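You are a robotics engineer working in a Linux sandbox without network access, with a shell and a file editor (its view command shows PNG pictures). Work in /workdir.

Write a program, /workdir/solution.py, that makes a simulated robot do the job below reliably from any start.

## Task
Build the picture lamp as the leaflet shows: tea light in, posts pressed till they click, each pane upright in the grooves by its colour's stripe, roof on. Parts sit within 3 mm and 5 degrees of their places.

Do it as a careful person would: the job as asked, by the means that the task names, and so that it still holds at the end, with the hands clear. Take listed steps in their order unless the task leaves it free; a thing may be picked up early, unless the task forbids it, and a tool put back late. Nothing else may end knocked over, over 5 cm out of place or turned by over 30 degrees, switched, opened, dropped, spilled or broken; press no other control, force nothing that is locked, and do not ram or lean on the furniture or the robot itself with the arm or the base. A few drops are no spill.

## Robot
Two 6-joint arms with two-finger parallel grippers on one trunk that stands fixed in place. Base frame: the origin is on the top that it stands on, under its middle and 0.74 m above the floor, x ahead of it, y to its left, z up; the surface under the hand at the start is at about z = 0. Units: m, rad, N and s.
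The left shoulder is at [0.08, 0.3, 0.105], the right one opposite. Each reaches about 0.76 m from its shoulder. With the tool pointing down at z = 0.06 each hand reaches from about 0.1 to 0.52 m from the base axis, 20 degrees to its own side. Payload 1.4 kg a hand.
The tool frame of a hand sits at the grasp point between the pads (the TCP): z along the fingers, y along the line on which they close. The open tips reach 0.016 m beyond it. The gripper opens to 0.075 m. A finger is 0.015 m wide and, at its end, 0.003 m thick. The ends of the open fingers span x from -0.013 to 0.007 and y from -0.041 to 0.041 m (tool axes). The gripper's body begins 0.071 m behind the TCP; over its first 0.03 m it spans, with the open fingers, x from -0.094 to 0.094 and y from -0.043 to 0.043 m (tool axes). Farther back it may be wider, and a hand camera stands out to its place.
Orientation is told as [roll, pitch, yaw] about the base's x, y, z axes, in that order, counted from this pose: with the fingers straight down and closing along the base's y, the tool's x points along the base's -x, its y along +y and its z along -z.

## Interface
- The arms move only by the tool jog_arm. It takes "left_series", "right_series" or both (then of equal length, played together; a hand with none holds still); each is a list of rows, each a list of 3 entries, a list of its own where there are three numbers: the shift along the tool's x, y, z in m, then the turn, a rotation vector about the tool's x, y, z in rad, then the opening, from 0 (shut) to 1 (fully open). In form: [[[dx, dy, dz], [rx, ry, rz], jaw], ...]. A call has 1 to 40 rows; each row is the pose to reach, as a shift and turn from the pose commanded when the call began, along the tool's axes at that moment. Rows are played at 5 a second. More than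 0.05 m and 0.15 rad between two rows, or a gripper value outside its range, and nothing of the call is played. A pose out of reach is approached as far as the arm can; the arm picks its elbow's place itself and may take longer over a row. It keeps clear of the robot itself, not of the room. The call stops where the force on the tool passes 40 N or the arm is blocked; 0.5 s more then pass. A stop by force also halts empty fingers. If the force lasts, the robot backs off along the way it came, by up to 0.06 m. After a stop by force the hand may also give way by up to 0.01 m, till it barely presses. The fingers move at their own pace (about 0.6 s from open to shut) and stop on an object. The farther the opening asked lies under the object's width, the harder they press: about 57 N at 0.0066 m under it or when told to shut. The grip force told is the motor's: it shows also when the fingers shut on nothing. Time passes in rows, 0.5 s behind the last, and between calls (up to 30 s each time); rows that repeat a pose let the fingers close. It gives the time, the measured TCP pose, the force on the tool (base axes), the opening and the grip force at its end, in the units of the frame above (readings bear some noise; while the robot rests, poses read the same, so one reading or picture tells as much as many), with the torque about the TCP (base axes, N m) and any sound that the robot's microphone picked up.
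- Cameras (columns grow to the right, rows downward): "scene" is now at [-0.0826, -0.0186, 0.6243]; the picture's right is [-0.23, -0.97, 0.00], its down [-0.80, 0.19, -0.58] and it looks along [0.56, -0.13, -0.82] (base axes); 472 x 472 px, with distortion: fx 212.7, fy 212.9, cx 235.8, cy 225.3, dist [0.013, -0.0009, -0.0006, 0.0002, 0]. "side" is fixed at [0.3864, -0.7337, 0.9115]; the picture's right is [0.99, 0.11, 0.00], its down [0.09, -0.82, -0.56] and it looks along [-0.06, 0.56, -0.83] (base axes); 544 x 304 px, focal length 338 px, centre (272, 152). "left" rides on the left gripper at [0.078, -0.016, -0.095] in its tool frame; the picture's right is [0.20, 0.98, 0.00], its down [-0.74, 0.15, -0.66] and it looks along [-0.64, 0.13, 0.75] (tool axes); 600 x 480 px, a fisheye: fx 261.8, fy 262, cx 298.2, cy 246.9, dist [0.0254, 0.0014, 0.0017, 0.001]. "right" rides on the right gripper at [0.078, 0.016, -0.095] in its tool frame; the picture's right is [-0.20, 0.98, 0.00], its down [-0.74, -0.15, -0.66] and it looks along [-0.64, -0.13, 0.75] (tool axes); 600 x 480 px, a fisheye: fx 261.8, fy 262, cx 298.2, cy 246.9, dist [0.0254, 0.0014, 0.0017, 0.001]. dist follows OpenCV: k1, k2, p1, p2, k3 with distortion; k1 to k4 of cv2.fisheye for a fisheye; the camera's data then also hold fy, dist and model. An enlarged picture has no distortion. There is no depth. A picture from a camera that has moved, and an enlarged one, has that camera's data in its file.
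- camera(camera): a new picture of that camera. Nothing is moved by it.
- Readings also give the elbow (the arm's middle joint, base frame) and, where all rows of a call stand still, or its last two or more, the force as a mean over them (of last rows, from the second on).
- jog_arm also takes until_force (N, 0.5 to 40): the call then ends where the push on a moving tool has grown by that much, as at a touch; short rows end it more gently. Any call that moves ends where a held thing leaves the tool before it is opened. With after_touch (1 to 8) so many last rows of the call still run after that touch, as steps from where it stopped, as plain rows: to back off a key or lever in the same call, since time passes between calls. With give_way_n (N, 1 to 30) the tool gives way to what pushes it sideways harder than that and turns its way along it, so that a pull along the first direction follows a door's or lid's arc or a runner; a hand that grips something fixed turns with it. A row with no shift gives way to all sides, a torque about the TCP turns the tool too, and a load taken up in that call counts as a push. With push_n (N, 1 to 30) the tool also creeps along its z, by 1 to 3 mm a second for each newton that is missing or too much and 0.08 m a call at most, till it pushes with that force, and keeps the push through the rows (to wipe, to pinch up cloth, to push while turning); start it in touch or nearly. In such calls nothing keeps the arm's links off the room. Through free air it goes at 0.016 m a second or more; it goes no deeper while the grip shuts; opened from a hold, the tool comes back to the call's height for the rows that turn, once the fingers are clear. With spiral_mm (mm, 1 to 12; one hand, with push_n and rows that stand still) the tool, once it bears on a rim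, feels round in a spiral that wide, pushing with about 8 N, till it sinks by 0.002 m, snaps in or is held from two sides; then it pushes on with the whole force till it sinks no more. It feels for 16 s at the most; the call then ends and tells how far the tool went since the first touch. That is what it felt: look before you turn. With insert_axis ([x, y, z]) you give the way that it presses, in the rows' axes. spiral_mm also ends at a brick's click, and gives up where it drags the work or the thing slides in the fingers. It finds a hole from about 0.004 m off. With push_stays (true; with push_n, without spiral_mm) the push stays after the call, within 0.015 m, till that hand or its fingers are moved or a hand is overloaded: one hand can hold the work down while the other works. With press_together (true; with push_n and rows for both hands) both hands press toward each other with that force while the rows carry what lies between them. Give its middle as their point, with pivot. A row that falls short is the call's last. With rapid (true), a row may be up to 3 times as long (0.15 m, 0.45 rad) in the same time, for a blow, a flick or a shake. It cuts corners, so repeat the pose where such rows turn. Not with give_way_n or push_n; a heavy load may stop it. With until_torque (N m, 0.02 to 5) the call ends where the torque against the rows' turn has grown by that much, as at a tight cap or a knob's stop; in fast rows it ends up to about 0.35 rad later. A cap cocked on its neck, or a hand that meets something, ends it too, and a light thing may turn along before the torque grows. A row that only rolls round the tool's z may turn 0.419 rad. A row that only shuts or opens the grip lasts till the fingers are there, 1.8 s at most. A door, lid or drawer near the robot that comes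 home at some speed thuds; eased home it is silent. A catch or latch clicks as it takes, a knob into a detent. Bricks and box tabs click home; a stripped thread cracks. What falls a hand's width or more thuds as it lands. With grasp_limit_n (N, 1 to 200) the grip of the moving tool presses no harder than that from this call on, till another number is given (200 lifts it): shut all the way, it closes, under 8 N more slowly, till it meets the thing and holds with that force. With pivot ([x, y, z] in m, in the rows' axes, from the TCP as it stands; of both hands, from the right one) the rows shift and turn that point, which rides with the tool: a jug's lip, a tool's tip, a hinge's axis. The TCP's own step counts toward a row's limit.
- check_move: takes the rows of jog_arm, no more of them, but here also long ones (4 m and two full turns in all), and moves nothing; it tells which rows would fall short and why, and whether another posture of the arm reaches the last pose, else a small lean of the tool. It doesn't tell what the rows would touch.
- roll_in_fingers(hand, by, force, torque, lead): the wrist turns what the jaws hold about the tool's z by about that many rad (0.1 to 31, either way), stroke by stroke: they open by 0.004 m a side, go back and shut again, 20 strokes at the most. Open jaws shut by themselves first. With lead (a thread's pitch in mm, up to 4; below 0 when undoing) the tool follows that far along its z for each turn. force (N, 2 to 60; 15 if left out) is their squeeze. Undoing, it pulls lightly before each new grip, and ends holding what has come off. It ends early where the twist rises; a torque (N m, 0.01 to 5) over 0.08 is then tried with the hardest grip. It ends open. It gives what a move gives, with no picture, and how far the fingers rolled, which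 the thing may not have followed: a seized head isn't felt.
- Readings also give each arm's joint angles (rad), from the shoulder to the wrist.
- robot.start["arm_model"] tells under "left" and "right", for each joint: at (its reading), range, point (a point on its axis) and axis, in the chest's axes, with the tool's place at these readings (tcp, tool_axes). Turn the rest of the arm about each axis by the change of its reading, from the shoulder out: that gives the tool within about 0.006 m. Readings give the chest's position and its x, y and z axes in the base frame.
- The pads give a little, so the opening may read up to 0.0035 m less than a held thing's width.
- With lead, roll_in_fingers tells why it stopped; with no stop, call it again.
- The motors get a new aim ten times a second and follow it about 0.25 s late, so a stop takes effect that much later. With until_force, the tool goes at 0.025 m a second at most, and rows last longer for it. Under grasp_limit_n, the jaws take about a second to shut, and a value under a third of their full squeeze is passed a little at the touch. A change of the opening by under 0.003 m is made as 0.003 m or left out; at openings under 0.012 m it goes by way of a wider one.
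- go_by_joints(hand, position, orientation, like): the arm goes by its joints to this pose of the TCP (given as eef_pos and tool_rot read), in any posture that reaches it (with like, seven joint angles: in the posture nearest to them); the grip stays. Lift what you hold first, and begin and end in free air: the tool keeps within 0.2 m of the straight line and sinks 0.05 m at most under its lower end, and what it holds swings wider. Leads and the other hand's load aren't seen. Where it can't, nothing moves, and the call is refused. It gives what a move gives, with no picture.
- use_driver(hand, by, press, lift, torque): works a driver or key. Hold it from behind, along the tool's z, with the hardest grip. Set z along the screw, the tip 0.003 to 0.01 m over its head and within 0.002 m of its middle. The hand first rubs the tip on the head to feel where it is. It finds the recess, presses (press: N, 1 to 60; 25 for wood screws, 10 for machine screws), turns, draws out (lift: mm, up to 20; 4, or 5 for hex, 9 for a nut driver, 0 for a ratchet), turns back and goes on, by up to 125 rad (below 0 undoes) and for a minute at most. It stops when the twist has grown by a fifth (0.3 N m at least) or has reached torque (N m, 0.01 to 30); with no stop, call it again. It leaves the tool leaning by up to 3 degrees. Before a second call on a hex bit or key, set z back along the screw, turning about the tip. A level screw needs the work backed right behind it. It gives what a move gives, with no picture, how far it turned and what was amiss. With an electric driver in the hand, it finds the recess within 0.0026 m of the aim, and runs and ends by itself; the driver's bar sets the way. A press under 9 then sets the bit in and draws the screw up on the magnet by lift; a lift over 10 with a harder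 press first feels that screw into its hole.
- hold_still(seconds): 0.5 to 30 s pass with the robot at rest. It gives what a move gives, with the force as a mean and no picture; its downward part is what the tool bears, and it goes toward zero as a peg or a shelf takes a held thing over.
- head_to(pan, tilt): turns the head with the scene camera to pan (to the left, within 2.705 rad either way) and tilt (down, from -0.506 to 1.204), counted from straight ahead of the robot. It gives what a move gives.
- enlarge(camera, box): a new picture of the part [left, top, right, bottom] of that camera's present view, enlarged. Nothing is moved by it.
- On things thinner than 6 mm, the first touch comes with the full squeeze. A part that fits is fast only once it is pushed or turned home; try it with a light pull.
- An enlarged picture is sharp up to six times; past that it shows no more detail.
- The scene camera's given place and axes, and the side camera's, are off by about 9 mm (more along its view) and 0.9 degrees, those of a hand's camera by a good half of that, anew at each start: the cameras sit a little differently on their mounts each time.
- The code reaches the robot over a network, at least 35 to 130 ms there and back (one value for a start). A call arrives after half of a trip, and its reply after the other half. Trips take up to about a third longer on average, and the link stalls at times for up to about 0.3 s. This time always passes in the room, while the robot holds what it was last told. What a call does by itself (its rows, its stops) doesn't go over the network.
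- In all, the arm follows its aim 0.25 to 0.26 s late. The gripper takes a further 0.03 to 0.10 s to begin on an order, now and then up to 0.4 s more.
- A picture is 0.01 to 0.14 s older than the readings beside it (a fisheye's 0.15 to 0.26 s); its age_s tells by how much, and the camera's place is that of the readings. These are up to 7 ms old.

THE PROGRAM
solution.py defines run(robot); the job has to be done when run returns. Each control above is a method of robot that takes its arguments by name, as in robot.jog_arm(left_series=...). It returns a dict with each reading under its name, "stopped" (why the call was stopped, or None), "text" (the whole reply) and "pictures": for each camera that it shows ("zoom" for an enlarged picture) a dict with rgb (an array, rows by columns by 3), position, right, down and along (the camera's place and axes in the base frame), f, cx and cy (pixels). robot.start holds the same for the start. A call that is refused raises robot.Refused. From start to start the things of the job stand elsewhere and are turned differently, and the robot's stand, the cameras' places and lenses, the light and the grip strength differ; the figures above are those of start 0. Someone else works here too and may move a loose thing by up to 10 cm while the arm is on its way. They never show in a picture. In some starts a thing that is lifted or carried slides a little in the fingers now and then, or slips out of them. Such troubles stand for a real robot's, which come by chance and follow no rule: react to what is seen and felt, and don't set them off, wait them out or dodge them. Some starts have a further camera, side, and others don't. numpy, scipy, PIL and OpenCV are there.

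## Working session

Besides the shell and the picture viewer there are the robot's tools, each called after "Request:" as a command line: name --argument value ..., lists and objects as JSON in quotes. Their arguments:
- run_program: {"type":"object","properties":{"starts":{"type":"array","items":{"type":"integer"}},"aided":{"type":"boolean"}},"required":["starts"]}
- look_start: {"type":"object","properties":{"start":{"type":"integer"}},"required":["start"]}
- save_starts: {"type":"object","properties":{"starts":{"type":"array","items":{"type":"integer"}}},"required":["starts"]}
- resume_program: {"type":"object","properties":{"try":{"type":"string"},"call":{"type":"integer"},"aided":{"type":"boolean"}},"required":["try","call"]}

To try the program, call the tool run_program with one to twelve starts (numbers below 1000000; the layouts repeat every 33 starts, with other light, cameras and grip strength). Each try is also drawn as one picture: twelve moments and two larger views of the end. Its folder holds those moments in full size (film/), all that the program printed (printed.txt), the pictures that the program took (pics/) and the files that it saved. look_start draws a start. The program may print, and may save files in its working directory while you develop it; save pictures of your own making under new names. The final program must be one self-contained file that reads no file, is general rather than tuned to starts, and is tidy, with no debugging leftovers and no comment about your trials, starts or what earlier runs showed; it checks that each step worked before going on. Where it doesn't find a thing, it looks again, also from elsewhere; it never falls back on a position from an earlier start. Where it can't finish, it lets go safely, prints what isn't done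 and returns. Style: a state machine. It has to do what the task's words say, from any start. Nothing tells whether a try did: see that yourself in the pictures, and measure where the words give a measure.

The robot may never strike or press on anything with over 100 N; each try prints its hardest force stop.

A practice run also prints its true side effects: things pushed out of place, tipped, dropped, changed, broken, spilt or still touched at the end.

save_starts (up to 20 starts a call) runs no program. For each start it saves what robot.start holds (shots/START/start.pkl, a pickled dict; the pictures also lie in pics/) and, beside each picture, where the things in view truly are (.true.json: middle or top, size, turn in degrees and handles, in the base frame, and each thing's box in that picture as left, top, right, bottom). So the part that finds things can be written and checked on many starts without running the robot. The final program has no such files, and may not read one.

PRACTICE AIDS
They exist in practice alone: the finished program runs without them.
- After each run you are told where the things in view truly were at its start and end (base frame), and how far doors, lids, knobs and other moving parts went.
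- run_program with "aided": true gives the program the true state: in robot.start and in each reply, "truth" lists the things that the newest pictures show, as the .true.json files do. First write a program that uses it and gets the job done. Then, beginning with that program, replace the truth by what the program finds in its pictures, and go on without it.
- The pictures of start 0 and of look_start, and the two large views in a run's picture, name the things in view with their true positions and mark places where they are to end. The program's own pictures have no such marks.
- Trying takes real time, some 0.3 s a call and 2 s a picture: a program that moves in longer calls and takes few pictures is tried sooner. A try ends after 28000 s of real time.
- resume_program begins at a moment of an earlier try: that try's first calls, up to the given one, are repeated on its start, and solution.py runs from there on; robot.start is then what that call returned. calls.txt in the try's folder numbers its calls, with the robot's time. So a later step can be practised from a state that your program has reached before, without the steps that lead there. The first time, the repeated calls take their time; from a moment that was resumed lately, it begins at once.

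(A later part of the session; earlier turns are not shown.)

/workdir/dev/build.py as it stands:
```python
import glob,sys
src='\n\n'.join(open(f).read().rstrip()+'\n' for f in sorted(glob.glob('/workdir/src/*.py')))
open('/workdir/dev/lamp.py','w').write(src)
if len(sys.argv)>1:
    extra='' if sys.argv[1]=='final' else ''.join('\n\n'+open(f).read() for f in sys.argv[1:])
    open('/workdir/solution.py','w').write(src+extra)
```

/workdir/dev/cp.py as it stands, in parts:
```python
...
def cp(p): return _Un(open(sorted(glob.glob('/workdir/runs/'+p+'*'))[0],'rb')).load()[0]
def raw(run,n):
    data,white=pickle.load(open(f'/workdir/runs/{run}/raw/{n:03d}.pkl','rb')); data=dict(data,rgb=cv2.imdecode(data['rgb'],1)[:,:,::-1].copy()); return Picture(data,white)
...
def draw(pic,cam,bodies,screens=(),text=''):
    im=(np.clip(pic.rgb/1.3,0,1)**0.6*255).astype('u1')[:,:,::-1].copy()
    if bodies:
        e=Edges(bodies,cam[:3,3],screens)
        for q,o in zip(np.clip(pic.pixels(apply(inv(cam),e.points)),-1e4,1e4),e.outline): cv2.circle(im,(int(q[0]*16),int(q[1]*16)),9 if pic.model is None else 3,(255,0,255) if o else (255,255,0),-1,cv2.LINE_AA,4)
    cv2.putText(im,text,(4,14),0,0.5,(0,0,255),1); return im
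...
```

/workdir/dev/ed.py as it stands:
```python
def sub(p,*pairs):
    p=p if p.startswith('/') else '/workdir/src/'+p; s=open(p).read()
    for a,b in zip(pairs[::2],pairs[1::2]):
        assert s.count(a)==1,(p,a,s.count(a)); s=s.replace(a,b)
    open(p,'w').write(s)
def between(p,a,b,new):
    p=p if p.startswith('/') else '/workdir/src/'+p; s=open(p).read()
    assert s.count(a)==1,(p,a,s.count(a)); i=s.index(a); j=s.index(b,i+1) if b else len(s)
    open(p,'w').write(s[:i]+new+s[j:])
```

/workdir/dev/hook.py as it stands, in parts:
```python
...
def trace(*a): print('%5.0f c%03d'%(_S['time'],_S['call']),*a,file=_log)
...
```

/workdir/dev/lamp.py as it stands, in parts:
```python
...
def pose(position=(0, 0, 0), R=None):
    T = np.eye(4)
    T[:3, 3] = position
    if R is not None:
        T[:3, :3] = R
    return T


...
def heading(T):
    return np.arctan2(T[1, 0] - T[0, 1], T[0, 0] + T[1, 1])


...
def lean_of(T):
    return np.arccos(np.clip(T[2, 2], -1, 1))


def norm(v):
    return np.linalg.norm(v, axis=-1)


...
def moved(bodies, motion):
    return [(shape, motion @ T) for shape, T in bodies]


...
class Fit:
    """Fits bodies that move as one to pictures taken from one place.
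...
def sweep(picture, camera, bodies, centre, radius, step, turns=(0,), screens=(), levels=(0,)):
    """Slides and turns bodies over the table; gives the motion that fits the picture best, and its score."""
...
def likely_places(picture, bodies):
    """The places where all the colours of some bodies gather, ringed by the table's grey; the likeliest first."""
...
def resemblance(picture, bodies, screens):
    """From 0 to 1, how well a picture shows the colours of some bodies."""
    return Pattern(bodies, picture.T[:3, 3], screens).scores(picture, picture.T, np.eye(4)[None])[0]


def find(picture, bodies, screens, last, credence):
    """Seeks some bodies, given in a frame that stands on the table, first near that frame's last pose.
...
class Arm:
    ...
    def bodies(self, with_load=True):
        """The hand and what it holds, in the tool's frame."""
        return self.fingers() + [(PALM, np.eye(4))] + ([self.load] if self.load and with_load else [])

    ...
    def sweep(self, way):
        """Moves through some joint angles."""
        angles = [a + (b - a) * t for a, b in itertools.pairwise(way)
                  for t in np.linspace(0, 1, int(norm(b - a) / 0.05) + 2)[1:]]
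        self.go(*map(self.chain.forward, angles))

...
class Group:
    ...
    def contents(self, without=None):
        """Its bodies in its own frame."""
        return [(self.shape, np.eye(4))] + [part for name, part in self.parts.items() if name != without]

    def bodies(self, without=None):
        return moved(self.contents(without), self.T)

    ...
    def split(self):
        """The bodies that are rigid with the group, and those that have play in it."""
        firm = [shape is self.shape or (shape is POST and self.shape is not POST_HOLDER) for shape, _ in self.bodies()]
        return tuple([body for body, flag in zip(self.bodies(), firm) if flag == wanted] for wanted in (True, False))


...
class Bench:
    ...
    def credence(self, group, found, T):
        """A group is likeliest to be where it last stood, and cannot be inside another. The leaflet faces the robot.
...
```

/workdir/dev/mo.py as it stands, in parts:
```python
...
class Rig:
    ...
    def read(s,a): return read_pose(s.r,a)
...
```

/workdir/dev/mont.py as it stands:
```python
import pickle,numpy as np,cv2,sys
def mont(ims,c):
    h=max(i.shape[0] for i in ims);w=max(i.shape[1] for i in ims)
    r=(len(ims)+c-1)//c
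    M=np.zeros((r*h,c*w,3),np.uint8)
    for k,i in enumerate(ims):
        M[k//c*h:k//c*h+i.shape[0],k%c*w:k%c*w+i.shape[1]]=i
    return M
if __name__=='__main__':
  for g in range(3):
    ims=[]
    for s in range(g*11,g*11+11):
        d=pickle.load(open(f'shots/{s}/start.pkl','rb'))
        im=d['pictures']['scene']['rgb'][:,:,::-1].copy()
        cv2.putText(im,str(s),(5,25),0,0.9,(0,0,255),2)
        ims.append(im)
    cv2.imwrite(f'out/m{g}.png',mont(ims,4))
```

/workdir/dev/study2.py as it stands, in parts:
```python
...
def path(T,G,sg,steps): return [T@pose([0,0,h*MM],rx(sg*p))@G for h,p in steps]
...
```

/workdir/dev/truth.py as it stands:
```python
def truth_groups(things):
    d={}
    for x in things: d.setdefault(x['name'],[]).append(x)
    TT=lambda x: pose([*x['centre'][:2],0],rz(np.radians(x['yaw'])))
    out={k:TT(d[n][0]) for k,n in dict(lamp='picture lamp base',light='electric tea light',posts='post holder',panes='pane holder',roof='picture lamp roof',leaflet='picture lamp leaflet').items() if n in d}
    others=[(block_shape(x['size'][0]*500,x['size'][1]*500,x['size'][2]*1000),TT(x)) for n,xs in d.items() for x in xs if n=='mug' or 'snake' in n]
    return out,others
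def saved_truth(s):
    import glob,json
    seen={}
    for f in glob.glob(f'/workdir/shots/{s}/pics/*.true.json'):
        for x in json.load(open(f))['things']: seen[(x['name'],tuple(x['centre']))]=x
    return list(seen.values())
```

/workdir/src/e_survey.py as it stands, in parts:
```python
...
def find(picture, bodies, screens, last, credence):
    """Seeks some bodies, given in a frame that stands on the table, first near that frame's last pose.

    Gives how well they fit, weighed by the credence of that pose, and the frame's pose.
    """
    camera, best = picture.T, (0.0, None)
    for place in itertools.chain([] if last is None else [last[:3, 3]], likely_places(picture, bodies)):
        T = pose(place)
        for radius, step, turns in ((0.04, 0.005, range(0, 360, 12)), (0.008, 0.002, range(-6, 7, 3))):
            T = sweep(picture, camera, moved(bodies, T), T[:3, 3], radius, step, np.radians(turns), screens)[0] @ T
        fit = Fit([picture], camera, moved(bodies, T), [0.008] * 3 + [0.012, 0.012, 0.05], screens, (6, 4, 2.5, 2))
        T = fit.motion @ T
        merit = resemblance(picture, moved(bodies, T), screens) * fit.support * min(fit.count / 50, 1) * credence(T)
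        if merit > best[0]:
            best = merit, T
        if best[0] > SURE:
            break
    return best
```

```bash
cd /workdir && python3 - <<'E'
exec(open('/workdir/dev/cp.py').read())
j=cp('056_start319/cp/0013_choose'); b=j.bench
p=raw('056_start319',3)
b.leaflet.T=None
sc=b.bodies()
for pl in likely_places(p,b.leaflet.contents()): print(pl)
m,T=find(p,b.leaflet.contents(),sc,None,functools.partial(b.credence,b.leaflet,sc))
print(m,T[:3,3],np.degrees(heading(T)))
fit=Fit([p],p.T,moved(b.leaflet.contents(),T),[1e-6]*6,sc,(2,))
print(fit.support,fit.count,resemblance(p,moved(b.leaflet.contents(),T),sc))
im=draw(p,p.T,moved(b.leaflet.contents(),T))
cv2.imwrite('out/a.png',im[:700,400:1400])
E
```

```text
[0.41 0.31 0.  ]
[0.41 0.36 0.  ]
[ 0.73 -0.05  0.  ]
[0.46 0.31 0.  ]
[0.72 0.13 0.  ]
[0.36 0.33 0.  ]
[ 0.65 -0.04  0.  ]
[0.67 0.26 0.  ]
[0.22 0.22 0.  ]
[0.42 0.26 0.  ]
0.4433241941622635 [ 0.68 -0.04 -0.  ] -80.8718978337069
0.6014492753623188 138 0.7460821804194191
```

View /workdir/out/a.png

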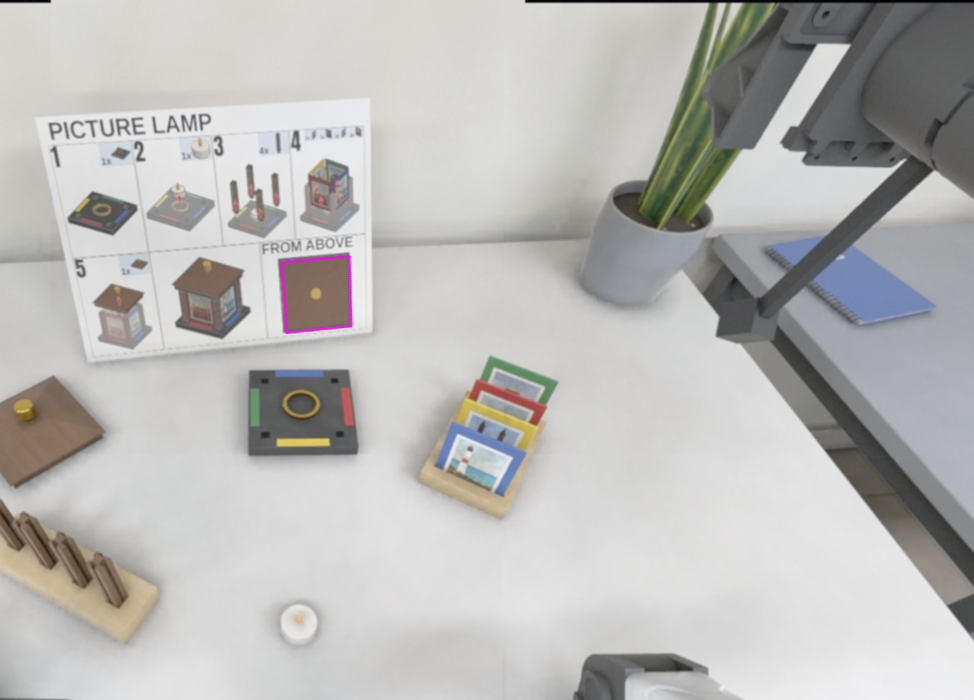

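```bash
cd /workdir && python3 - <<'E'
exec(open('/workdir/dev/cp.py').read())
j=cp('056_start319/cp/0013_choose'); b=j.bench
p=raw('056_start319',3)
b.leaflet.T=None
sc=b.bodies(); bo=b.leaflet.contents()
m,T=find(p,bo,sc,None,functools.partial(b.credence,b.leaflet,sc))
for k in range(4):
    fit = Fit([p], p.T, moved(bo, T), [0.008] * 3 + [0.012, 0.012, 0.05], sc, (6, 4, 2.5, 2)); T=fit.motion@T
    print(fit.support,T[:3,3]*1000,np.degrees(heading(T)),np.degrees(lean_of(T)),resemblance(p,moved(bo,T),sc))
E
grep -n "^class Fit" -A75 src/d_vision.py
```

```text
0.6086956521739131 [680.73 -42.85  -0.53] -80.59989746341063 0.38474754544301104 0.7459386160283463
0.6086956521739131 [680.02 -42.63   0.02] -80.42201715030654 0.5524555552694065 0.7458449497228978
0.6086956521739131 [679.68 -42.51   0.27] -80.21550012125054 0.6982462899404899 0.7464653377663437
0.6159420289855072 [679.69 -42.47   0.22] -80.00671603719262 0.8339696305347734 0.7463324217778666
148:class Fit:
149-    """Fits bodies that move as one to pictures taken from one place.
150-
151-    spread: how far the bodies may be expected to be off, as shifts along and turns about the given axes;
152-    reaches: how many mm from the model each round seeks the edges.
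153-    Results: motion (takes the bodies to where they are seen), centre and information (of a twist about
154-    that centre), support (the share of the outline that was found), match (the same, of all edges) and
155-    count (of the outline's points).
156-    """
157-
158-    def __init__(self, pictures, camera, bodies, spread, screens=(), reaches=FINE, axes=np.eye(3), centre=None):
159-        self.motion, self.information = np.eye(4), np.zeros((6, 6))
160-        self.support, self.match, self.count = 0.0, 0.0, 0
161-        if centre is None:
162-            centre = np.mean([apply(T, shape.box).mean(0) for shape, T in bodies], 0)
163-        prior = np.kron(np.eye(2), axes).T / np.asarray(spread, float)[:, None]
164-        x, back = np.zeros(6), inv(camera)
165-        self.centre = centre
166-        for reach in reaches:
167-            start = twist(x, centre)
168-            edges = Edges([(shape, start @ T) for shape, T in bodies], camera[:3, 3], screens)
169-            if len(edges.points) < 8:
170-                return
171-            sightings = [Sighting(picture, back, edges, reach * MM) for picture in pictures]
172-            points = apply(inv(start), edges.points)
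173-
174-            def misses(x):
175-                seen = apply(back @ twist(x, centre), points)
176-                return np.concatenate([sighting.misses(seen) for sighting in sightings])
177-
178-            found = np.concatenate([sighting.found for sighting in sightings])
179-            span, blur = np.repeat([(sighting.reach, sighting.blur) for sighting in sightings], len(points), 0).T
180-            J = np.stack([misses(x + step) - misses(x) for step in np.eye(6) * 1e-5], 1) / 1e-5
181-            for share in np.geomspace(1 / 2, 1 / 6, 5):
182-                miss, scale = misses(x), np.maximum(span * share, blur)
183-                weight = found / (1 + (miss / scale) ** 2) ** 2 / (2 * scale) ** 2
184-                self.information = J.T @ (J * weight[:, None])
185-                x = x - np.linalg.solve(self.information + prior.T @ prior,
186-                                        J.T @ (weight * miss) + prior.T @ prior @ x)
187-        self.motion, self.centre = twist(x, centre), centre + x[:3]
188-        inside = np.concatenate([sighting.inside for sighting in sightings])
189-        outline = inside & np.tile(edges.outline, len(pictures))
190-        hits = found & (np.abs(misses(x)) < 2.5 * blur)
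191-        self.count = int(outline.sum())
192-        self.support, self.match = hits[outline].sum() / max(self.count, 1), hits.sum() / max(inside.sum(), 1)
193-
194-
195-class Pattern:
196-    """What colours to expect where on and around some bodies, each material weighing about the same."""
197-
198-    def __init__(self, bodies, eye, screens=(), margin=3 * MM, most=260):
199-        points, materials = face_points(bodies, eye, screens)
200-        edges = Edges(bodies, eye, screens)
201-        groups = []
202-        for material in np.unique(np.append(materials, edges.material[edges.outline])):
203-            on, rim = points[materials == material], edges.outline & (edges.material == material)
204-            within, around = (edges.points[rim] + edges.across[rim] * step for step in (-1.2 * MM, margin))
205-            within, around = (at[hidden(eye + (at - eye) * 3, eye, bodies, material) == covered]
206-                              for at, covered in ((within, True), (around, False)))
207-            groups.append((np.vstack([on, within[~hidden(within + unit(eye - within) * 5 * MM, eye, bodies)]]),
208-                           material, 1))
209-            if material != LIGHT:
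210-                groups.append((around, material, -1))
211-        groups = [group for group in groups if len(group[0])]
212-        shares = np.array([len(group[0]) for group in groups]) ** 0.5
213-        rows = [np.zeros((0, 5))]
214-        for (points, material, sign), share in zip(groups, shares / max(shares.sum(), 1)):
215-            points = points[np.unique(np.linspace(0, len(points) - 1, int(most * share) + 1).astype(int))]
216-            rows.append(np.column_stack([points, np.full((len(points), 2), [material, sign * share / len(points)])]))
217-        rows = np.vstack(rows)
218-        self.points, self.material, self.weight = rows[:, :3], rows[:, 3].astype(int), rows[:, 4]
219-
220-    def scores(self, picture, camera, motions):
221-        """From 0 to 1, how well the picture shows the pattern after each of the motions."""
222-        motions = (inv(camera) @ motions).astype(np.float32)
223-        points = self.points.astype(np.float32) @ motions[:, :3, :3].transpose(0, 2, 1) + motions[:, None, :3, 3]
```

```bash
cd /workdir && cat > /tmp/lf.py <<'E'
exec(open('/workdir/dev/cp.py').read()); import re
for pat in sys.argv[1:]:
  for r in sorted(glob.glob('/workdir/runs/'+pat+'*')):
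    n=os.path.basename(r)
    tr=open(r+'/trace.txt').read().split('== choose')[0]; nums=sorted(set(map(int,re.findall(r'find pic (\d+)',tr))))
    f=sorted(glob.glob(r+'/cp/*_choose.pkl'))[0]
    j=cp(n+'/cp/'+os.path.basename(f)); b=j.bench; p=raw(n,nums[0]); L=b.leaflet.T; b.leaflet.T=None; sc=b.bodies(); bo=b.leaflet.contents(); out=[]
    for place in likely_places(p,bo):
        T = pose(place)
        for radius, step, turns in ((0.04, 0.005, range(0, 360, 12)), (0.008, 0.002, range(-6, 7, 3))):
            T = sweep(p, p.T, moved(bo, T), T[:3, 3], radius, step, np.radians(turns), sc)[0] @ T
        fit = Fit([p], p.T, moved(bo, T), [0.008] * 3 + [0.012, 0.012, 0.05], sc, (6, 4, 2.5, 2))
        fit2 = Fit([p], p.T, moved(bo, T), [0.015] * 3 + [0.012, 0.012, 0.05], sc, (9, 6, 4, 2.5, 2))
        ms=[resemblance(p, moved(bo, F.motion@T), sc) * F.support * min(F.count / 50, 1) * b.credence(b.leaflet,sc,F.motion@T) for F in (fit,fit2)]
        if max(ms)>.2: out.append('%.0f:%02.0f/%02.0f'%(norm((fit.motion@T-L)[:2,3])*1000,ms[0]*100,ms[1]*100))
    print(n,*out,flush=True)
E
(python3 /tmp/lf.py 056 > out/s1.txt &  python3 /tmp/lf.py 052 047 > out/s2.txt; wait); cat out/s1.txt out/s2.txt
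```

```text
056_start288 0:72/72 0:72/72
056_start289 0:75/74 0:75/74 0:75/74
056_start290 4:52/74
056_start291 0:72/72
056_start292 0:73/73 0:72/73 0:73/73
056_start293 0:73/73 0:73/73
056_start294 0:74/74 1:73/74 1:73/74
056_start295 0:72/73 2:72/72
056_start296 0:83/83 0:83/83
056_start297 1:74/74 0:74/74 138:28/24
056_start298 0:74/74 0:74/74
056_start319 469:44/74
052_start276 0:73/73 0:73/73 0:73/73
052_start277 0:73/73 0:73/73
052_start278 0:74/74 0:74/74
052_start279 0:76/77 1:75/77
052_start280 0:75/74 1:75/74
052_start281 0:74/73 0:74/73
052_start282 3:72/73
052_start283 9:54/62 24:73/74
052_start284 1:72/72 0:72/72 303:27/27
052_start285 0:74/74 0:74/74
052_start286 0:73/72 0:73/72
052_start287 0:67/65 0:68/65
047_start264 0:74/74 0:74/74
047_start265 1:73/73 0:72/73
047_start266 0:80/80 0:80/80
047_start267 0:73/73 0:73/73
047_start268 0:73/72
047_start269 0:72/72 0:72/72
047_start270 0:73/73
047_start271 0:74/74 0:74/74
047_start272 0:74/74 0:74/74
047_start273 0:72/72
047_start274 0:82/83 0:82/82
047_start275 0:72/72 0:72/72
```

```bash
cd /workdir && (python3 dev/survey_all.py 047 038 035 > out/s1_old.txt &  python3 dev/survey_all.py 031 032 033 > out/s2_old.txt; wait); python3 - <<'E'
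exec(open('/workdir/dev/ed.py').read())
sub('e_survey.py','''[0.008] * 3 + [0.012, 0.012, 0.05], screens, (6, 4, 2.5, 2))''','''[0.015] * 3 + [0.012, 0.012, 0.05], screens, (9, 6, 4, 2.5, 2))''')
E
python3 dev/build.py dev/hook.py; awk 'length>120' src/*.py
```

```text
(no output)
```

```bash
cd /workdir && (python3 dev/survey_all.py 047 038 035 056 > out/s1.txt &  python3 dev/survey_all.py 031 032 033 052 > out/s2.txt; wait); python3 - <<'E'
import numpy as np
def load(fs):
    d={}
    for f in fs:
        for l in open(f):
            w=l.split()
            if 'ok' not in w: print('??',f,l.strip()); continue
            k=w.index('ok'); d[int(w[0])]=([float(x.split('/')[0]) for x in w[2:7]],[float(x) for x in w[k+1:k+7]])
    return d
o=load(['/workdir/out/s1_old.txt','/workdir/out/s2_old.txt']); n=load(['/workdir/out/s1.txt','/workdir/out/s2.txt'])
ks=[k for k in o if k in n]; print(len(ks),len(n))
for name,d in (('old',o),('new',n)):
    M=np.array([d[k][1] for k in ks]); E=np.array([d[k][0] for k in ks])
    print(name,'merit mean',M.mean(0).round(1),'min',M.min(0),'err mean',E.mean(0).round(1),'max',E.max(0))
for k in ks:
    if np.abs(np.subtract(o[k][1],n[k][1])).max()>8: print(k,o[k],n[k])
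M=np.array([v[1] for v in n.values()]); print(M.min(0))
E
```

```text
?? /workdir/out/s2_old.txt 109 SETBACK the roof cannot be found 76 74 72 50 78 72
?? /workdir/out/s2_old.txt 186 SETBACK the pane holder cannot be found 76 70 55 74 64 72
?? /workdir/out/s2_old.txt 189 SETBACK the roof cannot be found 81 65 65 41 79 73
59 86
old merit mean [78.5 68.1 63.2 76.4 73.5 74. ] min [57. 14. 51. 56. 59. 57.] err mean [10.6 11.2 10.8 10.6 11.3] max [23. 30. 24. 24. 27.]
new merit mean [78.8 68.  63.4 76.5 73.9 74.3] min [66. 14. 51. 55. 58. 66.] err mean [10.7 11.5 10.8 10.5 11.4] max [23. 30. 24. 24. 27.]
219 ([4.0, 8.0, 10.0, 9.0, 12.0], [57.0, 72.0, 59.0, 73.0, 63.0, 57.0]) ([10.0, 13.0, 11.0, 10.0, 16.0], [80.0, 71.0, 58.0, 80.0, 67.0, 73.0])
174 ([16.0, 30.0, 15.0, 20.0, 17.0], [85.0, 68.0, 59.0, 79.0, 68.0, 64.0]) ([16.0, 30.0, 14.0, 19.0, 17.0], [84.0, 69.0, 59.0, 79.0, 67.0, 74.0])
[66. 14. 49. 55. 58. 61.]
```

```bash
cd /workdir && cp -r src bak/src057
cat dev/summ.sh
```

```text
#!/bin/bash
# summary of the traces of a run
for d in /workdir/runs/$1_*; do t=$d/trace.txt; echo "$(basename $d) withdraw $(grep -c '== withdraw' $t) slip $(grep -c SLIP $t) turn $(grep -c '== turn_lamp' $t) reach $(grep -c '== reach' $t) maxcost $(grep -o 'cost [0-9.]*' $t | cut -d' ' -f2 | sort -n | tail -1) $(grep SETBACK $t | sed 's/.*\(c[0-9]*\) !! SETBACK Setback/\1/' | head -${2:-4} | tr '\n' ' ')"; done
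```

Request:
run_program --starts '[319,299,300,301,302,303,304,305,306,307,308,309]'

```text
start 319: the program ran to its end; ended at 686 s after 645 calls; force stops 0; side effects: none; picture: runs/057_start319/film.png
truly, at the start (base frame, m): picture lamp base middle [0.472, -0.022, 0.013], turned 2.0 degrees; electric tea light middle [0.172, -0.019, 0.018], turned -116.0 degrees; red picture pane middle [0.425, -0.265, 0.054], turned -120.0 degrees; blue picture pane middle [0.355, -0.225, 0.054], turned -120.0 degrees; green picture pane middle [0.464, -0.287, 0.054], turned -120.0 degrees; yellow picture pane middle [0.391, -0.246, 0.054], turned -120.0 degrees; picture lamp roof middle [0.431, 0.323, 0.028], turned 42.0 degrees; corner post middle [0.253, 0.289, 0.06], turned -118.0 degrees; corner post middle [0.232, 0.249, 0.06], turned -118.0 degrees; corner post middle [0.211, 0.21, 0.06], turned -118.0 degrees; corner post middle [0.189, 0.17, 0.06], turned -118.0 degrees; pane holder middle [0.408, -0.255, 0.012], turned -120.0 degrees; post holder middle [0.221, 0.23, 0.015], turned -118.0 degrees; picture lamp leaflet middle [0.695, 0.094, 0.133], turned -79.0 degrees
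truly, at the end (base frame, m): picture lamp base middle [0.468, -0.02, 0.013], turned -19.0 degrees; electric tea light middle [0.467, -0.021, 0.037], turned -166.0 degrees; red picture pane middle [0.452, -0.066, 0.068], turned 161.0 degrees; blue picture pane middle [0.513, -0.036, 0.068], turned -109.0 degrees; green picture pane middle [0.483, 0.025, 0.068], turned 162.0 degrees; yellow picture pane middle [0.422, -0.004, 0.068], turned -109.0 degrees; picture lamp roof middle [0.468, -0.021, 0.138], turned -19.0 degrees; corner post middle [0.407, -0.05, 0.064], turned 161.0 degrees; corner post middle [0.529, 0.01, 0.064], turned 161.0 degrees; corner post middle [0.438, 0.041, 0.064], turned 161.0 degrees; corner post middle [0.497, -0.081, 0.064], turned 161.0 degrees; post holder middle [0.222, 0.23, 0.015], turned -118.0 degrees
The lamp is built.

start 299: the program ran to its end; ended at 639 s after 591 calls; force stops 0; side effects: none; picture: runs/057_start299/film.png
truly, at the start (base frame, m): picture lamp base middle [0.394, 0.323, 0.013], turned 164.0 degrees; electric tea light middle [0.142, 0.273, 0.018], turned 175.0 degrees; red picture pane middle [0.326, 0.082, 0.054], turned -96.0 degrees; blue picture pane middle [0.245, 0.091, 0.054], turned -96.0 degrees; green picture pane middle [0.371, 0.077, 0.054], turned -96.0 degrees; yellow picture pane middle [0.287, 0.086, 0.054], turned -96.0 degrees; picture lamp roof middle [0.461, 0.645, 0.028], turned -67.0 degrees; corner post middle [0.319, 0.682, 0.06], turned -131.0 degrees; corner post middle [0.289, 0.648, 0.06], turned -131.0 degrees; corner post middle [0.26, 0.614, 0.06], turned -131.0 degrees; corner post middle [0.23, 0.58, 0.06], turned -131.0 degrees; snake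 plant middle [0.598, -0.282, 0.25], turned -74.0 degrees; picture lamp leaflet middle [0.645, 0.313, 0.133], turned -94.0 degrees; pane holder middle [0.307, 0.084, 0.012], turned -96.0 degrees; post holder middle [0.275, 0.631, 0.015], turned -131.0 degrees
truly, at the end (base frame, m): picture lamp base middle [0.389, 0.321, 0.013], turned 144.0 degrees; electric tea light middle [0.39, 0.32, 0.037], turned -120.0 degrees; red picture pane middle [0.417, 0.36, 0.068], turned -36.0 degrees; blue picture pane middle [0.351, 0.35, 0.068], turned 54.0 degrees; green picture pane middle [0.361, 0.282, 0.068], turned -36.0 degrees; yellow picture pane middle [0.429, 0.293, 0.068], turned 54.0 degrees; picture lamp roof middle [0.39, 0.321, 0.138], turned -126.0 degrees; corner post middle [0.322, 0.311, 0.064], turned 145.0 degrees; corner post middle [0.457, 0.331, 0.064], turned 143.0 degrees; corner post middle [0.4, 0.254, 0.064], turned 142.0 degrees; corner post middle [0.379, 0.388, 0.064], turned 143.0 degrees
The lamp is built.

start 300: the program ran to its end; ended at 745 s after 613 calls; force stops 0; side effects: none; picture: runs/057_start300/film.png
truly, at the start (base frame, m): picture lamp base middle [0.424, 0.086, 0.013], turned 106.0 degrees; electric tea light middle [0.186, 0.066, 0.018], turned -37.0 degrees; red picture pane middle [0.444, -0.237, 0.054], turned -121.0 degrees; blue picture pane middle [0.374, -0.194, 0.054], turned -121.0 degrees; green picture pane middle [0.482, -0.26, 0.054], turned -121.0 degrees; yellow picture pane middle [0.41, -0.216, 0.054], turned -121.0 degrees; picture lamp roof middle [0.435, 0.322, 0.028], turned -7.0 degrees; corner post middle [0.223, 0.358, 0.06], turned -71.0 degrees; corner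 post middle [0.238, 0.315, 0.06], turned -71.0 degrees; corner post middle [0.253, 0.273, 0.06], turned -71.0 degrees; corner post middle [0.268, 0.23, 0.06], turned -71.0 degrees; pane holder middle [0.427, -0.226, 0.012], turned -121.0 degrees; post holder middle [0.246, 0.294, 0.015], turned -71.0 degrees; picture lamp leaflet middle [0.679, 0.146, 0.133], turned -82.0 degrees; snake plant middle [0.75, -0.493, 0.25], turned -64.0 degrees
truly, at the end (base frame, m): picture lamp base middle [0.435, 0.078, 0.013], turned 126.0 degrees; electric tea light middle [0.436, 0.078, 0.037], turned 19.0 degrees; red picture pane middle [0.474, 0.106, 0.068], turned -55.0 degrees; blue picture pane middle [0.407, 0.117, 0.068], turned -144.0 degrees; green picture pane middle [0.397, 0.05, 0.068], turned -55.0 degrees; yellow picture pane middle [0.464, 0.039, 0.068], turned -144.0 degrees; picture lamp roof middle [0.436, 0.079, 0.138], turned -54.0 degrees; corner post middle [0.368, 0.089, 0.064], turned -144.0 degrees; corner post middle [0.425, 0.011, 0.064], turned -144.0 degrees; corner post middle [0.502, 0.068, 0.064], turned -144.0 degrees; corner post middle [0.446, 0.145, 0.064], turned -54.0 degrees; post holder middle [0.246, 0.294, 0.015], turned -71.0 degrees
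The lamp is built.

start 301: the program ran to its end; ended at 693 s after 629 calls; force stops 0; side effects: none; picture: runs/057_start301/film.png
truly, at the start (base frame, m): picture lamp base middle [0.478, -0.013, 0.013], turned 19.0 degrees; electric tea light middle [0.284, -0.081, 0.018], turned 170.0 degrees; red picture pane middle [0.236, -0.197, 0.054], turned -109.0 degrees; blue picture pane middle [0.158, -0.171, 0.054], turned -109.0 degrees; green picture pane middle [0.278, -0.211, 0.054], turned -109.0 degrees; yellow picture pane middle [0.198, -0.184, 0.054], turned -109.0 degrees; picture lamp roof middle [0.413, 0.2, 0.028], turned -177.0 degrees; corner post middle [0.243, 0.209, 0.06], turned -111.0 degrees; corner post middle [0.227, 0.167, 0.06], turned -111.0 degrees; corner post middle [0.211, 0.125, 0.06], turned -111.0 degrees; corner post middle [0.195, 0.082, 0.06], turned -111.0 degrees; pane holder middle [0.217, -0.191, 0.012], turned -109.0 degrees; post holder middle [0.219, 0.146, 0.015], turned -111.0 degrees; picture lamp leaflet middle [0.708, -0.009, 0.133], turned -96.0 degrees; snake plant middle [0.622, -0.668, 0.25], turned -76.0 degrees; mug middle [0.774, 0.543, 0.048], turned 44.0 degrees
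truly, at the end (base frame, m): picture lamp base middle [0.485, -0.018, 0.013], turned 34.0 degrees; electric tea light middle [0.485, -0.019, 0.037], turned -160.0 degrees; red picture pane middle [0.512, -0.058, 0.068], turned -146.0 degrees; blue picture pane middle [0.525, 0.009, 0.068], turned -56.0 degrees; green picture pane middle [0.459, 0.022, 0.068], turned -146.0 degrees; yellow picture pane middle [0.446, -0.045, 0.068], turned -56.0 degrees; picture lamp roof middle [0.486, -0.018, 0.138], turned 124.0 degrees; corner post middle [0.473, -0.085, 0.064], turned -146.0 degrees; corner post middle [0.498, 0.048, 0.064], turned -146.0 degrees; corner post middle [0.552, -0.031, 0.064], turned -146.0 degrees; corner post middle [0.418, -0.006, 0.064], turned -146.0 degrees
DEV c569 the roof is not where it was
The lamp is built.

start 302: the program ran to its end; ended at 544 s after 543 calls; force stops 0; side effects: none; picture: runs/057_start302/film.png
truly, at the start (base frame, m): picture lamp base middle [0.251, 0.16, 0.013], turned 22.0 degrees; electric tea light middle [0.065, 0.122, 0.018], turned -166.0 degrees; red picture pane middle [0.22, -0.17, 0.054], turned -124.0 degrees; blue picture pane middle [0.153, -0.125, 0.054], turned -124.0 degrees; green picture pane middle [0.257, -0.195, 0.054], turned -124.0 degrees; yellow picture pane middle [0.187, -0.148, 0.054], turned -124.0 degrees; picture lamp roof middle [0.496, 0.136, 0.028], turned -139.0 degrees; corner post middle [0.498, 0.345, 0.06], turned -136.0 degrees; corner post middle [0.465, 0.314, 0.06], turned -136.0 degrees; corner post middle [0.433, 0.283, 0.06], turned -136.0 degrees; corner post middle [0.4, 0.252, 0.06], turned -136.0 degrees; snake plant middle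 [0.026, -0.611, 0.25], turned -121.0 degrees; pane holder middle [0.204, -0.159, 0.012], turned -124.0 degrees; post holder middle [0.449, 0.299, 0.015], turned -136.0 degrees; picture lamp leaflet middle [0.513, -0.175, 0.133], turned -142.0 degrees
truly, at the end (base frame, m): picture lamp base middle [0.251, 0.16, 0.013], turned 22.0 degrees; electric tea light middle [0.251, 0.16, 0.037], turned -142.0 degrees; red picture pane middle [0.27, 0.116, 0.068], turned 22.0 degrees; blue picture pane middle [0.296, 0.178, 0.068], turned -68.0 degrees; green picture pane middle [0.234, 0.204, 0.068], turned 22.0 degrees; yellow picture pane middle [0.207, 0.141, 0.068], turned -68.0 degrees; picture lamp roof middle [0.252, 0.16, 0.138], turned -158.0 degrees; corner post middle [0.225, 0.097, 0.064], turned 112.0 degrees; corner post middle [0.189, 0.186, 0.064], turned 112.0 degrees; corner post middle [0.278, 0.222, 0.064], turned -68.0 degrees; corner post middle [0.314, 0.133, 0.064], turned -159.0 degrees; picture lamp leaflet middle [0.513, -0.175, 0.133], turned -142.0 degrees; post holder middle [0.449, 0.299, 0.015], turned -136.0 degrees
The lamp is built.

start 303: the program ran to its end; ended at 643 s after 587 calls; force stops 0; side effects: none; picture: runs/057_start303/film.png
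truly, at the start (base frame, m): picture lamp base middle [0.384, -0.097, 0.013], turned -75.0 degrees; electric tea light middle [0.255, -0.23, 0.018], turned -130.0 degrees; red picture pane middle [0.415, -0.308, 0.054], turned -126.0 degrees; blue picture pane middle [0.349, -0.261, 0.054], turned -126.0 degrees; green picture pane middle [0.451, -0.334, 0.054], turned -126.0 degrees; yellow picture pane middle [0.383, -0.285, 0.054], turned -126.0 degrees; picture lamp roof middle [0.436, 0.14, 0.028], turned -140.0 degrees; corner post middle [0.211, 0.21, 0.06], turned -103.0 degrees; corner post middle [0.2, 0.166, 0.06], turned -103.0 degrees; corner post middle [0.19, 0.122, 0.06], turned -103.0 degrees; corner post middle [0.18, 0.078, 0.06], turned -103.0 degrees; pane holder middle [0.399, -0.297, 0.012], turned -126.0 degrees; post holder middle [0.195, 0.144, 0.015], turned -103.0 degrees; picture lamp leaflet middle [0.644, -0.123, 0.133], turned -100.0 degrees; snake plant middle [0.635, -0.673, 0.25], turned -76.0 degrees; mug middle [0.779, 0.539, 0.048], turned 44.0 degrees
truly, at the end (base frame, m): picture lamp base middle [0.383, -0.1, 0.013], turned -96.0 degrees; electric tea light middle [0.382, -0.1, 0.037], turned -140.0 degrees; red picture pane middle [0.336, -0.095, 0.068], turned -96.0 degrees; blue picture pane middle [0.379, -0.148, 0.068], turned 174.0 degrees; green picture pane middle [0.431, -0.105, 0.068], turned -96.0 degrees; yellow picture pane middle [0.388, -0.052, 0.068], turned 175.0 degrees; picture lamp roof middle [0.384, -0.099, 0.138], turned 174.0 degrees; corner post middle [0.331, -0.143, 0.064], turned 174.0 degrees; corner post middle [0.341, -0.047, 0.064], turned 174.0 degrees; corner post middle [0.436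, -0.057, 0.064], turned 174.0 degrees; corner post middle [0.426, -0.153, 0.064], turned 174.0 degrees; pane holder middle [0.399, -0.297, 0.012], turned -126.0 degrees
The lamp is built.

start 304: the program ran to its end; ended at 573 s after 568 calls; force stops 0; side effects: none; picture: runs/057_start304/film.png
truly, at the start (base frame, m): picture lamp base middle [0.378, -0.013, 0.013], turned -146.0 degrees; electric tea light middle [0.193, 0.053, 0.018], turned 103.0 degrees; red picture pane middle [0.19, -0.178, 0.054], turned -110.0 degrees; blue picture pane middle [0.114, -0.149, 0.054], turned -110.0 degrees; green picture pane middle [0.232, -0.193, 0.054], turned -110.0 degrees; yellow picture pane middle [0.153, -0.164, 0.054], turned -110.0 degrees; picture lamp roof middle [0.521, 0.163, 0.028], turned -90.0 degrees; corner post middle [0.556, 0.395, 0.06], turned -156.0 degrees; corner post middle [0.515, 0.376, 0.06], turned -156.0 degrees; corner post middle [0.474, 0.358, 0.06], turned -156.0 degrees; corner post middle [0.433, 0.339, 0.06], turned -156.0 degrees; pane holder middle [0.172, -0.171, 0.012], turned -110.0 degrees; snake plant middle [0.099, -0.568, 0.25], turned -118.0 degrees; post holder middle [0.495, 0.367, 0.015], turned -156.0 degrees; picture lamp leaflet middle [0.543, -0.154, 0.133], turned -139.0 degrees
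truly, at the end (base frame, m): picture lamp base middle [0.378, -0.013, 0.013], turned -146.0 degrees; electric tea light middle [0.379, -0.014, 0.037], turned 120.0 degrees; red picture pane middle [0.352, 0.027, 0.068], turned -146.0 degrees; blue picture pane middle [0.339, -0.04, 0.068], turned -56.0 degrees; yellow picture pane middle [0.419, 0.013, 0.068], turned -56.0 degrees; picture lamp roof middle [0.379, -0.013, 0.138], turned -146.0 degrees; corner post middle [0.445, -0.026, 0.064], turned 122.0 degrees; corner post middle [0.365, -0.08, 0.064], turned 123.0 degrees; corner post middle [0.392, 0.053, 0.064], turned 124.0 degrees; corner post middle [0.312, 0.0, 0.064], turned 124.0 degrees; picture lamp leaflet middle [0.543, -0.154, 0.133], turned -139.0 degrees
The lamp is built.

start 305: the program ran to its end; ended at 721 s after 679 calls; force stops 0; side effects: none; picture: runs/057_start305/film.png
truly, at the start (base frame, m): picture lamp base middle [0.462, -0.121, 0.013], turned 166.0 degrees; electric tea light middle [0.208, -0.071, 0.018], turned 149.0 degrees; red picture pane middle [0.232, -0.323, 0.054], turned -84.0 degrees; blue picture pane middle [0.151, -0.331, 0.054], turned -84.0 degrees; green picture pane middle [0.276, -0.319, 0.054], turned -84.0 degrees; yellow picture pane middle [0.193, -0.327, 0.054], turned -84.0 degrees; picture lamp roof middle [0.499, 0.156, 0.028], turned 6.0 degrees; corner post middle [0.219, 0.225, 0.06], turned -92.0 degrees; corner post middle [0.217, 0.18, 0.06], turned -92.0 degrees; corner post middle [0.215, 0.135, 0.06], turned -92.0 degrees; corner post middle [0.214, 0.09, 0.06], turned -92.0 degrees; pane holder middle [0.212, -0.325, 0.012], turned -84.0 degrees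; post holder middle [0.216, 0.157, 0.015], turned -92.0 degrees; picture lamp leaflet middle [0.688, -0.107, 0.133], turned -95.0 degrees; snake plant middle [0.629, -0.655, 0.25], turned -75.0 degrees; mug middle [0.76, 0.558, 0.048], turned 45.0 degrees
truly, at the end (base frame, m): picture lamp base middle [0.459, -0.122, 0.013], turned 145.0 degrees; electric tea light middle [0.458, -0.122, 0.037], turned 113.0 degrees; red picture pane middle [0.486, -0.082, 0.068], turned -34.0 degrees; blue picture pane middle [0.419, -0.094, 0.068], turned 55.0 degrees; green picture pane middle [0.432, -0.161, 0.068], turned -35.0 degrees; yellow picture pane middle [0.498, -0.149, 0.068], turned 55.0 degrees; picture lamp roof middle [0.459, -0.122, 0.138], turned -35.0 degrees; corner post middle [0.392, -0.134, 0.064], turned 145.0 degrees; corner post middle [0.526, -0.11, 0.064], turned 147.0 degrees; corner post middle [0.471, -0.188, 0.064], turned 145.0 degrees; corner post middle [0.447, -0.055, 0.064], turned -125.0 degrees
DEV c31 the tea light is not where it was
The lamp is built.

start 306: the program ran to its end; ended at 673 s after 576 calls; force stops 0; side effects: none; picture: runs/057_start306/film.png
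truly, at the start (base frame, m): picture lamp base middle [0.225, -0.063, 0.013], turned -132.0 degrees; electric tea light middle [0.332, -0.239, 0.018], turned -134.0 degrees; red picture pane middle [0.286, -0.412, 0.054], turned -96.0 degrees; blue picture pane middle [0.205, -0.403, 0.054], turned -96.0 degrees; green picture pane middle [0.33, -0.417, 0.054], turned -96.0 degrees; yellow picture pane middle [0.247, -0.408, 0.054], turned -96.0 degrees; picture lamp roof middle [0.428, 0.117, 0.028], turned -91.0 degrees; corner post middle [0.247, 0.242, 0.06], turned -121.0 degrees; corner post middle [0.224, 0.203, 0.06], turned -121.0 degrees; corner post middle [0.201, 0.165, 0.06], turned -121.0 degrees; corner post middle [0.178, 0.126, 0.06], turned -121.0 degrees; pane holder middle [0.266, -0.41, 0.012], turned -96.0 degrees; post holder middle [0.212, 0.184, 0.015], turned -121.0 degrees; mug middle [0.75, 0.48, 0.048], turned 47.0 degrees; picture lamp leaflet middle [0.655, -0.026, 0.133], turned -93.0 degrees
truly, at the end (base frame, m): picture lamp base middle [0.224, -0.066, 0.013], turned -154.0 degrees; electric tea light middle [0.225, -0.066, 0.037], turned -108.0 degrees; red picture pane middle [0.203, -0.023, 0.068], turned 27.0 degrees; blue picture pane middle [0.181, -0.087, 0.068], turned 117.0 degrees; green picture pane middle [0.246, -0.109, 0.068], turned 27.0 degrees; yellow picture pane middle [0.267, -0.044, 0.068], turned 117.0 degrees; picture lamp roof middle [0.225, -0.065, 0.138], turned -63.0 degrees; corner post middle [0.203, -0.13, 0.064], turned -154.0 degrees; corner post middle [0.16, -0.044, 0.064], turned -154.0 degrees; corner post middle [0.289, -0.087, 0.064], turned -152.0 degrees; corner post middle [0.246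, -0.001, 0.064], turned -152.0 degrees
DEV c516 there is no free way for the right arm
The lamp is built.

start 307: the program ran to its end; ended at 669 s after 574 calls; force stops 0; side effects: none; picture: runs/057_start307/film.png
truly, at the start (base frame, m): picture lamp base middle [0.236, 0.193, 0.013], turned -31.0 degrees; electric tea light middle [0.184, 0.014, 0.018], turned 68.0 degrees; red picture pane middle [0.209, -0.174, 0.054], turned -117.0 degrees; blue picture pane middle [0.136, -0.138, 0.054], turned -117.0 degrees; green picture pane middle [0.249, -0.194, 0.054], turned -117.0 degrees; yellow picture pane middle [0.174, -0.156, 0.054], turned -117.0 degrees; picture lamp roof middle [0.593, 0.203, 0.028], turned 70.0 degrees; corner post middle [0.413, 0.476, 0.06], turned -130.0 degrees; corner post middle [0.384, 0.442, 0.06], turned -130.0 degrees; corner post middle [0.355, 0.407, 0.06], turned -130.0 degrees; corner post middle [0.326, 0.373, 0.06], turned -130.0 degrees; pane holder middle [0.191, -0.165, 0.012], turned -117.0 degrees; post holder middle [0.37, 0.425, 0.015], turned -130.0 degrees; picture lamp leaflet middle [0.54, -0.197, 0.133], turned -133.0 degrees; snake plant middle [0.175, -0.59, 0.25], turned -112.0 degrees
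truly, at the end (base frame, m): picture lamp base middle [0.224, 0.197, 0.013], turned -41.0 degrees; electric tea light middle [0.223, 0.197, 0.037], turned 88.0 degrees; red picture pane middle [0.193, 0.161, 0.068], turned -40.0 degrees; green picture pane middle [0.256, 0.233, 0.068], turned -41.0 degrees; yellow picture pane middle [0.188, 0.229, 0.068], turned 49.0 degrees; picture lamp roof middle [0.225, 0.196, 0.138], turned 49.0 degrees; corner post middle [0.292, 0.202, 0.064], turned 139.0 degrees; corner post middle [0.229, 0.129, 0.064], turned 139.0 degrees; corner post middle [0.219, 0.264, 0.064], turned 140.0 degrees; corner post middle [0.156, 0.191, 0.064], turned 140.0 degrees; picture lamp leaflet middle [0.54, -0.197, 0.133], turned -133.0 degrees; post holder middle [0.37, 0.425, 0.015], turned -130.0 degrees
The lamp is built.

start 308: the program ran to its end; ended at 662 s after 586 calls; force stops 0; side effects: none; picture: runs/057_start308/film.png
truly, at the start (base frame, m): picture lamp base middle [0.263, 0.136, 0.013], turned 110.0 degrees; electric tea light middle [0.158, -0.01, 0.018], turned 126.0 degrees; red picture pane middle [0.296, -0.149, 0.054], turned -146.0 degrees; blue picture pane middle [0.25, -0.082, 0.054], turned -146.0 degrees; green picture pane middle [0.321, -0.186, 0.054], turned -146.0 degrees; yellow picture pane middle [0.273, -0.116, 0.054], turned -146.0 degrees; picture lamp roof middle [0.563, 0.235, 0.028], turned 179.0 degrees; corner post middle [0.404, 0.446, 0.06], turned -110.0 degrees; corner post middle [0.389, 0.403, 0.06], turned -110.0 degrees; corner post middle [0.374, 0.361, 0.06], turned -110.0 degrees; corner post middle [0.358, 0.319, 0.06], turned -110.0 degrees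; post holder middle [0.381, 0.382, 0.015], turned -110.0 degrees; pane holder middle [0.285, -0.132, 0.012], turned -146.0 degrees; picture lamp leaflet middle [0.559, -0.149, 0.133], turned -130.0 degrees; snake plant middle [0.2, -0.611, 0.25], turned -111.0 degrees
truly, at the end (base frame, m): picture lamp base middle [0.268, 0.13, 0.013], turned 123.0 degrees; electric tea light middle [0.267, 0.129, 0.037], turned 168.0 degrees; red picture pane middle [0.308, 0.155, 0.068], turned -58.0 degrees; blue picture pane middle [0.242, 0.17, 0.068], turned -147.0 degrees; green picture pane middle [0.227, 0.104, 0.068], turned -57.0 degrees; yellow picture pane middle [0.294, 0.089, 0.068], turned -147.0 degrees; picture lamp roof middle [0.269, 0.129, 0.138], turned 123.0 degrees; corner post middle [0.282, 0.196, 0.064], turned -147.0 degrees; corner post middle [0.201, 0.144, 0.064], turned -147.0 degrees; corner post middle [0.254, 0.063, 0.064], turned -147.0 degrees; corner post middle [0.334, 0.115, 0.064], turned -147.0 degrees
The lamp is built.

start 309: the program ran to its end; ended at 726 s after 588 calls; force stops 0; side effects: none; picture: runs/057_start309/film.png
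truly, at the start (base frame, m): picture lamp base middle [0.341, 0.033, 0.013], turned 148.0 degrees; electric tea light middle [0.147, -0.039, 0.018], turned -37.0 degrees; red picture pane middle [0.462, -0.22, 0.054], turned -117.0 degrees; blue picture pane middle [0.39, -0.183, 0.054], turned -117.0 degrees; green picture pane middle [0.502, -0.24, 0.054], turned -117.0 degrees; yellow picture pane middle [0.427, -0.202, 0.054], turned -117.0 degrees; picture lamp roof middle [0.458, 0.303, 0.028], turned -85.0 degrees; corner post middle [0.242, 0.322, 0.06], turned -82.0 degrees; corner post middle [0.248, 0.277, 0.06], turned -82.0 degrees; corner post middle [0.254, 0.233, 0.06], turned -82.0 degrees; corner post middle [0.26, 0.188, 0.06], turned -82.0 degrees; pane holder middle [0.445, -0.211, 0.012], turned -117.0 degrees; post holder middle [0.251, 0.255, 0.015], turned -82.0 degrees; picture lamp leaflet middle [0.719, 0.128, 0.133], turned -97.0 degrees; snake plant middle [0.661, -0.556, 0.25], turned -75.0 degrees
truly, at the end (base frame, m): picture lamp base middle [0.335, 0.033, 0.013], turned 168.0 degrees; electric tea light middle [0.335, 0.034, 0.037], turned 10.0 degrees; red picture pane middle [0.344, 0.08, 0.068], turned 169.0 degrees; blue picture pane middle [0.288, 0.043, 0.068], turned -102.0 degrees; green picture pane middle [0.326, -0.014, 0.068], turned 169.0 degrees; yellow picture pane middle [0.381, 0.023, 0.068], turned -102.0 degrees; picture lamp roof middle [0.336, 0.033, 0.138], turned -101.0 degrees; corner post middle [0.372, -0.024, 0.064], turned -102.0 degrees; corner post middle [0.392, 0.07, 0.064], turned -102.0 degrees; corner post middle [0.278, -0.004, 0.064], turned -101.0 degrees; corner post middle [0.298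, 0.09, 0.064], turned -103.0 degrees
The lamp is built.
```

```bash
cd /workdir && dev/summ.sh 057; grep -v "fit \|jog" runs/057_start306/trace.txt | awk '$2>="c505" && $2<="c530"' | cut -c1-200
```

```text
057_start299 withdraw 0 slip 0 turn 1 reach 10 maxcost 1.06 
057_start300 withdraw 1 slip 1 turn 2 reach 10 maxcost 0.60 
057_start301 withdraw 0 slip 3 turn 1 reach 11 maxcost 0.70 c569('the roof is not where it was') 
057_start302 withdraw 0 slip 1 turn 0 reach 10 maxcost 1.16 
057_start303 withdraw 0 slip 1 turn 1 reach 10 maxcost 0.36 
057_start304 withdraw 0 slip 0 turn 0 reach 10 maxcost 0.37 
057_start305 withdraw 1 slip 0 turn 1 reach 12 maxcost 1.35 c031('the tea light is not where it was') 
057_start306 withdraw 0 slip 2 turn 1 reach 10 maxcost 0.55 c516('there is no free way for the right arm') 
057_start307 withdraw 0 slip 0 turn 2 reach 10 maxcost 0.64 
057_start308 withdraw 0 slip 0 turn 2 reach 10 maxcost 0.38 
057_start309 withdraw 0 slip 5 turn 2 reach 10 maxcost 0.39 
057_start319 withdraw 1 slip 0 turn 1 reach 10 maxcost 0.84 
  579 c507    kf right base chi 1.4 off [-0.3  0.8 -0.3  1.9 -0.4 -2.9] slop [  0.7  -0.9  -2.3 | -0.4 -0.8 -0.1] at [225. -69.] 26.6
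  579 c507 watch [-0.1 -0.  32.8] rot [-0.1  0.4 -0.1] F [ 1.6 -3.3  2.8] lag [ 0.4 -0.1 -0.4] inhand [  2.4  -0.3  -1.1 |  0.1  1.9  0.3] open 2.0
  581 c510    kf right base chi 0.7 off [-0.3  0.8 -0.3  1.8 -0.4 -2.9] slop [  0.6  -1.2  -1.9 | -0.3 -0.8 -0.0] at [225.  -68.9] 26.6
  581 c510 watch [ 0.8 -0.3  2.2] rot [-0.2 -0.3 -0. ] F [2.7 1.  4.3] lag [-0.8  0.4 -2.1] inhand [  2.4  -0.3  -1.1 |  0.1  1.9  0.3] open 2.0
  581 c510 == set_down
  583 c511 == release
  586 c513 == inspect
  588 c516    kf right base chi 0.9 off [-0.3  0.8 -0.3  1.8 -0.4 -2.9] slop [  0.7  -0.9  -2.2 | -0.3 -0.8 -0.0] at [224.3 -68.8] 26.8
  588 c516 part base blue pane 0.90 [  2.2  -0.2  -1.4 | -3.0 -1.3 -0.3]
  588 c516 !! SETBACK Setback('there is no free way for the right arm')
  588 c516 == recover
  611 c526 find pic 291 [140. 140.  22.] 0.90 [212.8 -62.1  -6.6] 27
  611 c526 find pic 291 [189.6  59.6  29.8] 1.20 [197.9 186.7  -3.2] 60
  611 c526 find pic 291 [109.8 159.8  23.9] 1.10 [ 256.3 -405.1   -4.2] 84
  611 c526 find pic 291 [132.  132.   55.2] 1.13 [417.5 123.4  -9.7] -0
  611 c526 find pic 291 [102.   50.4  89.3] 1.01 [ 561.9 -139.3    3.1] -93
  611 c526 == inspect
  620 c529    kf right base chi 0.5 off [-0.3  0.8 -0.3  1.8 -0.4 -2.9] slop [  0.6  -0.9  -1.9 | -0.3 -0.8 -0.0] at [224.1 -68.9] 26.9
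  620 c529 part base blue pane 0.89 [  0.9   0.3  -1.9 | -0.3 -0.4  0.4]
  620 c529 == choose
  620 c529 == reach roof right tilt 30 z 54 cost 0.32
```

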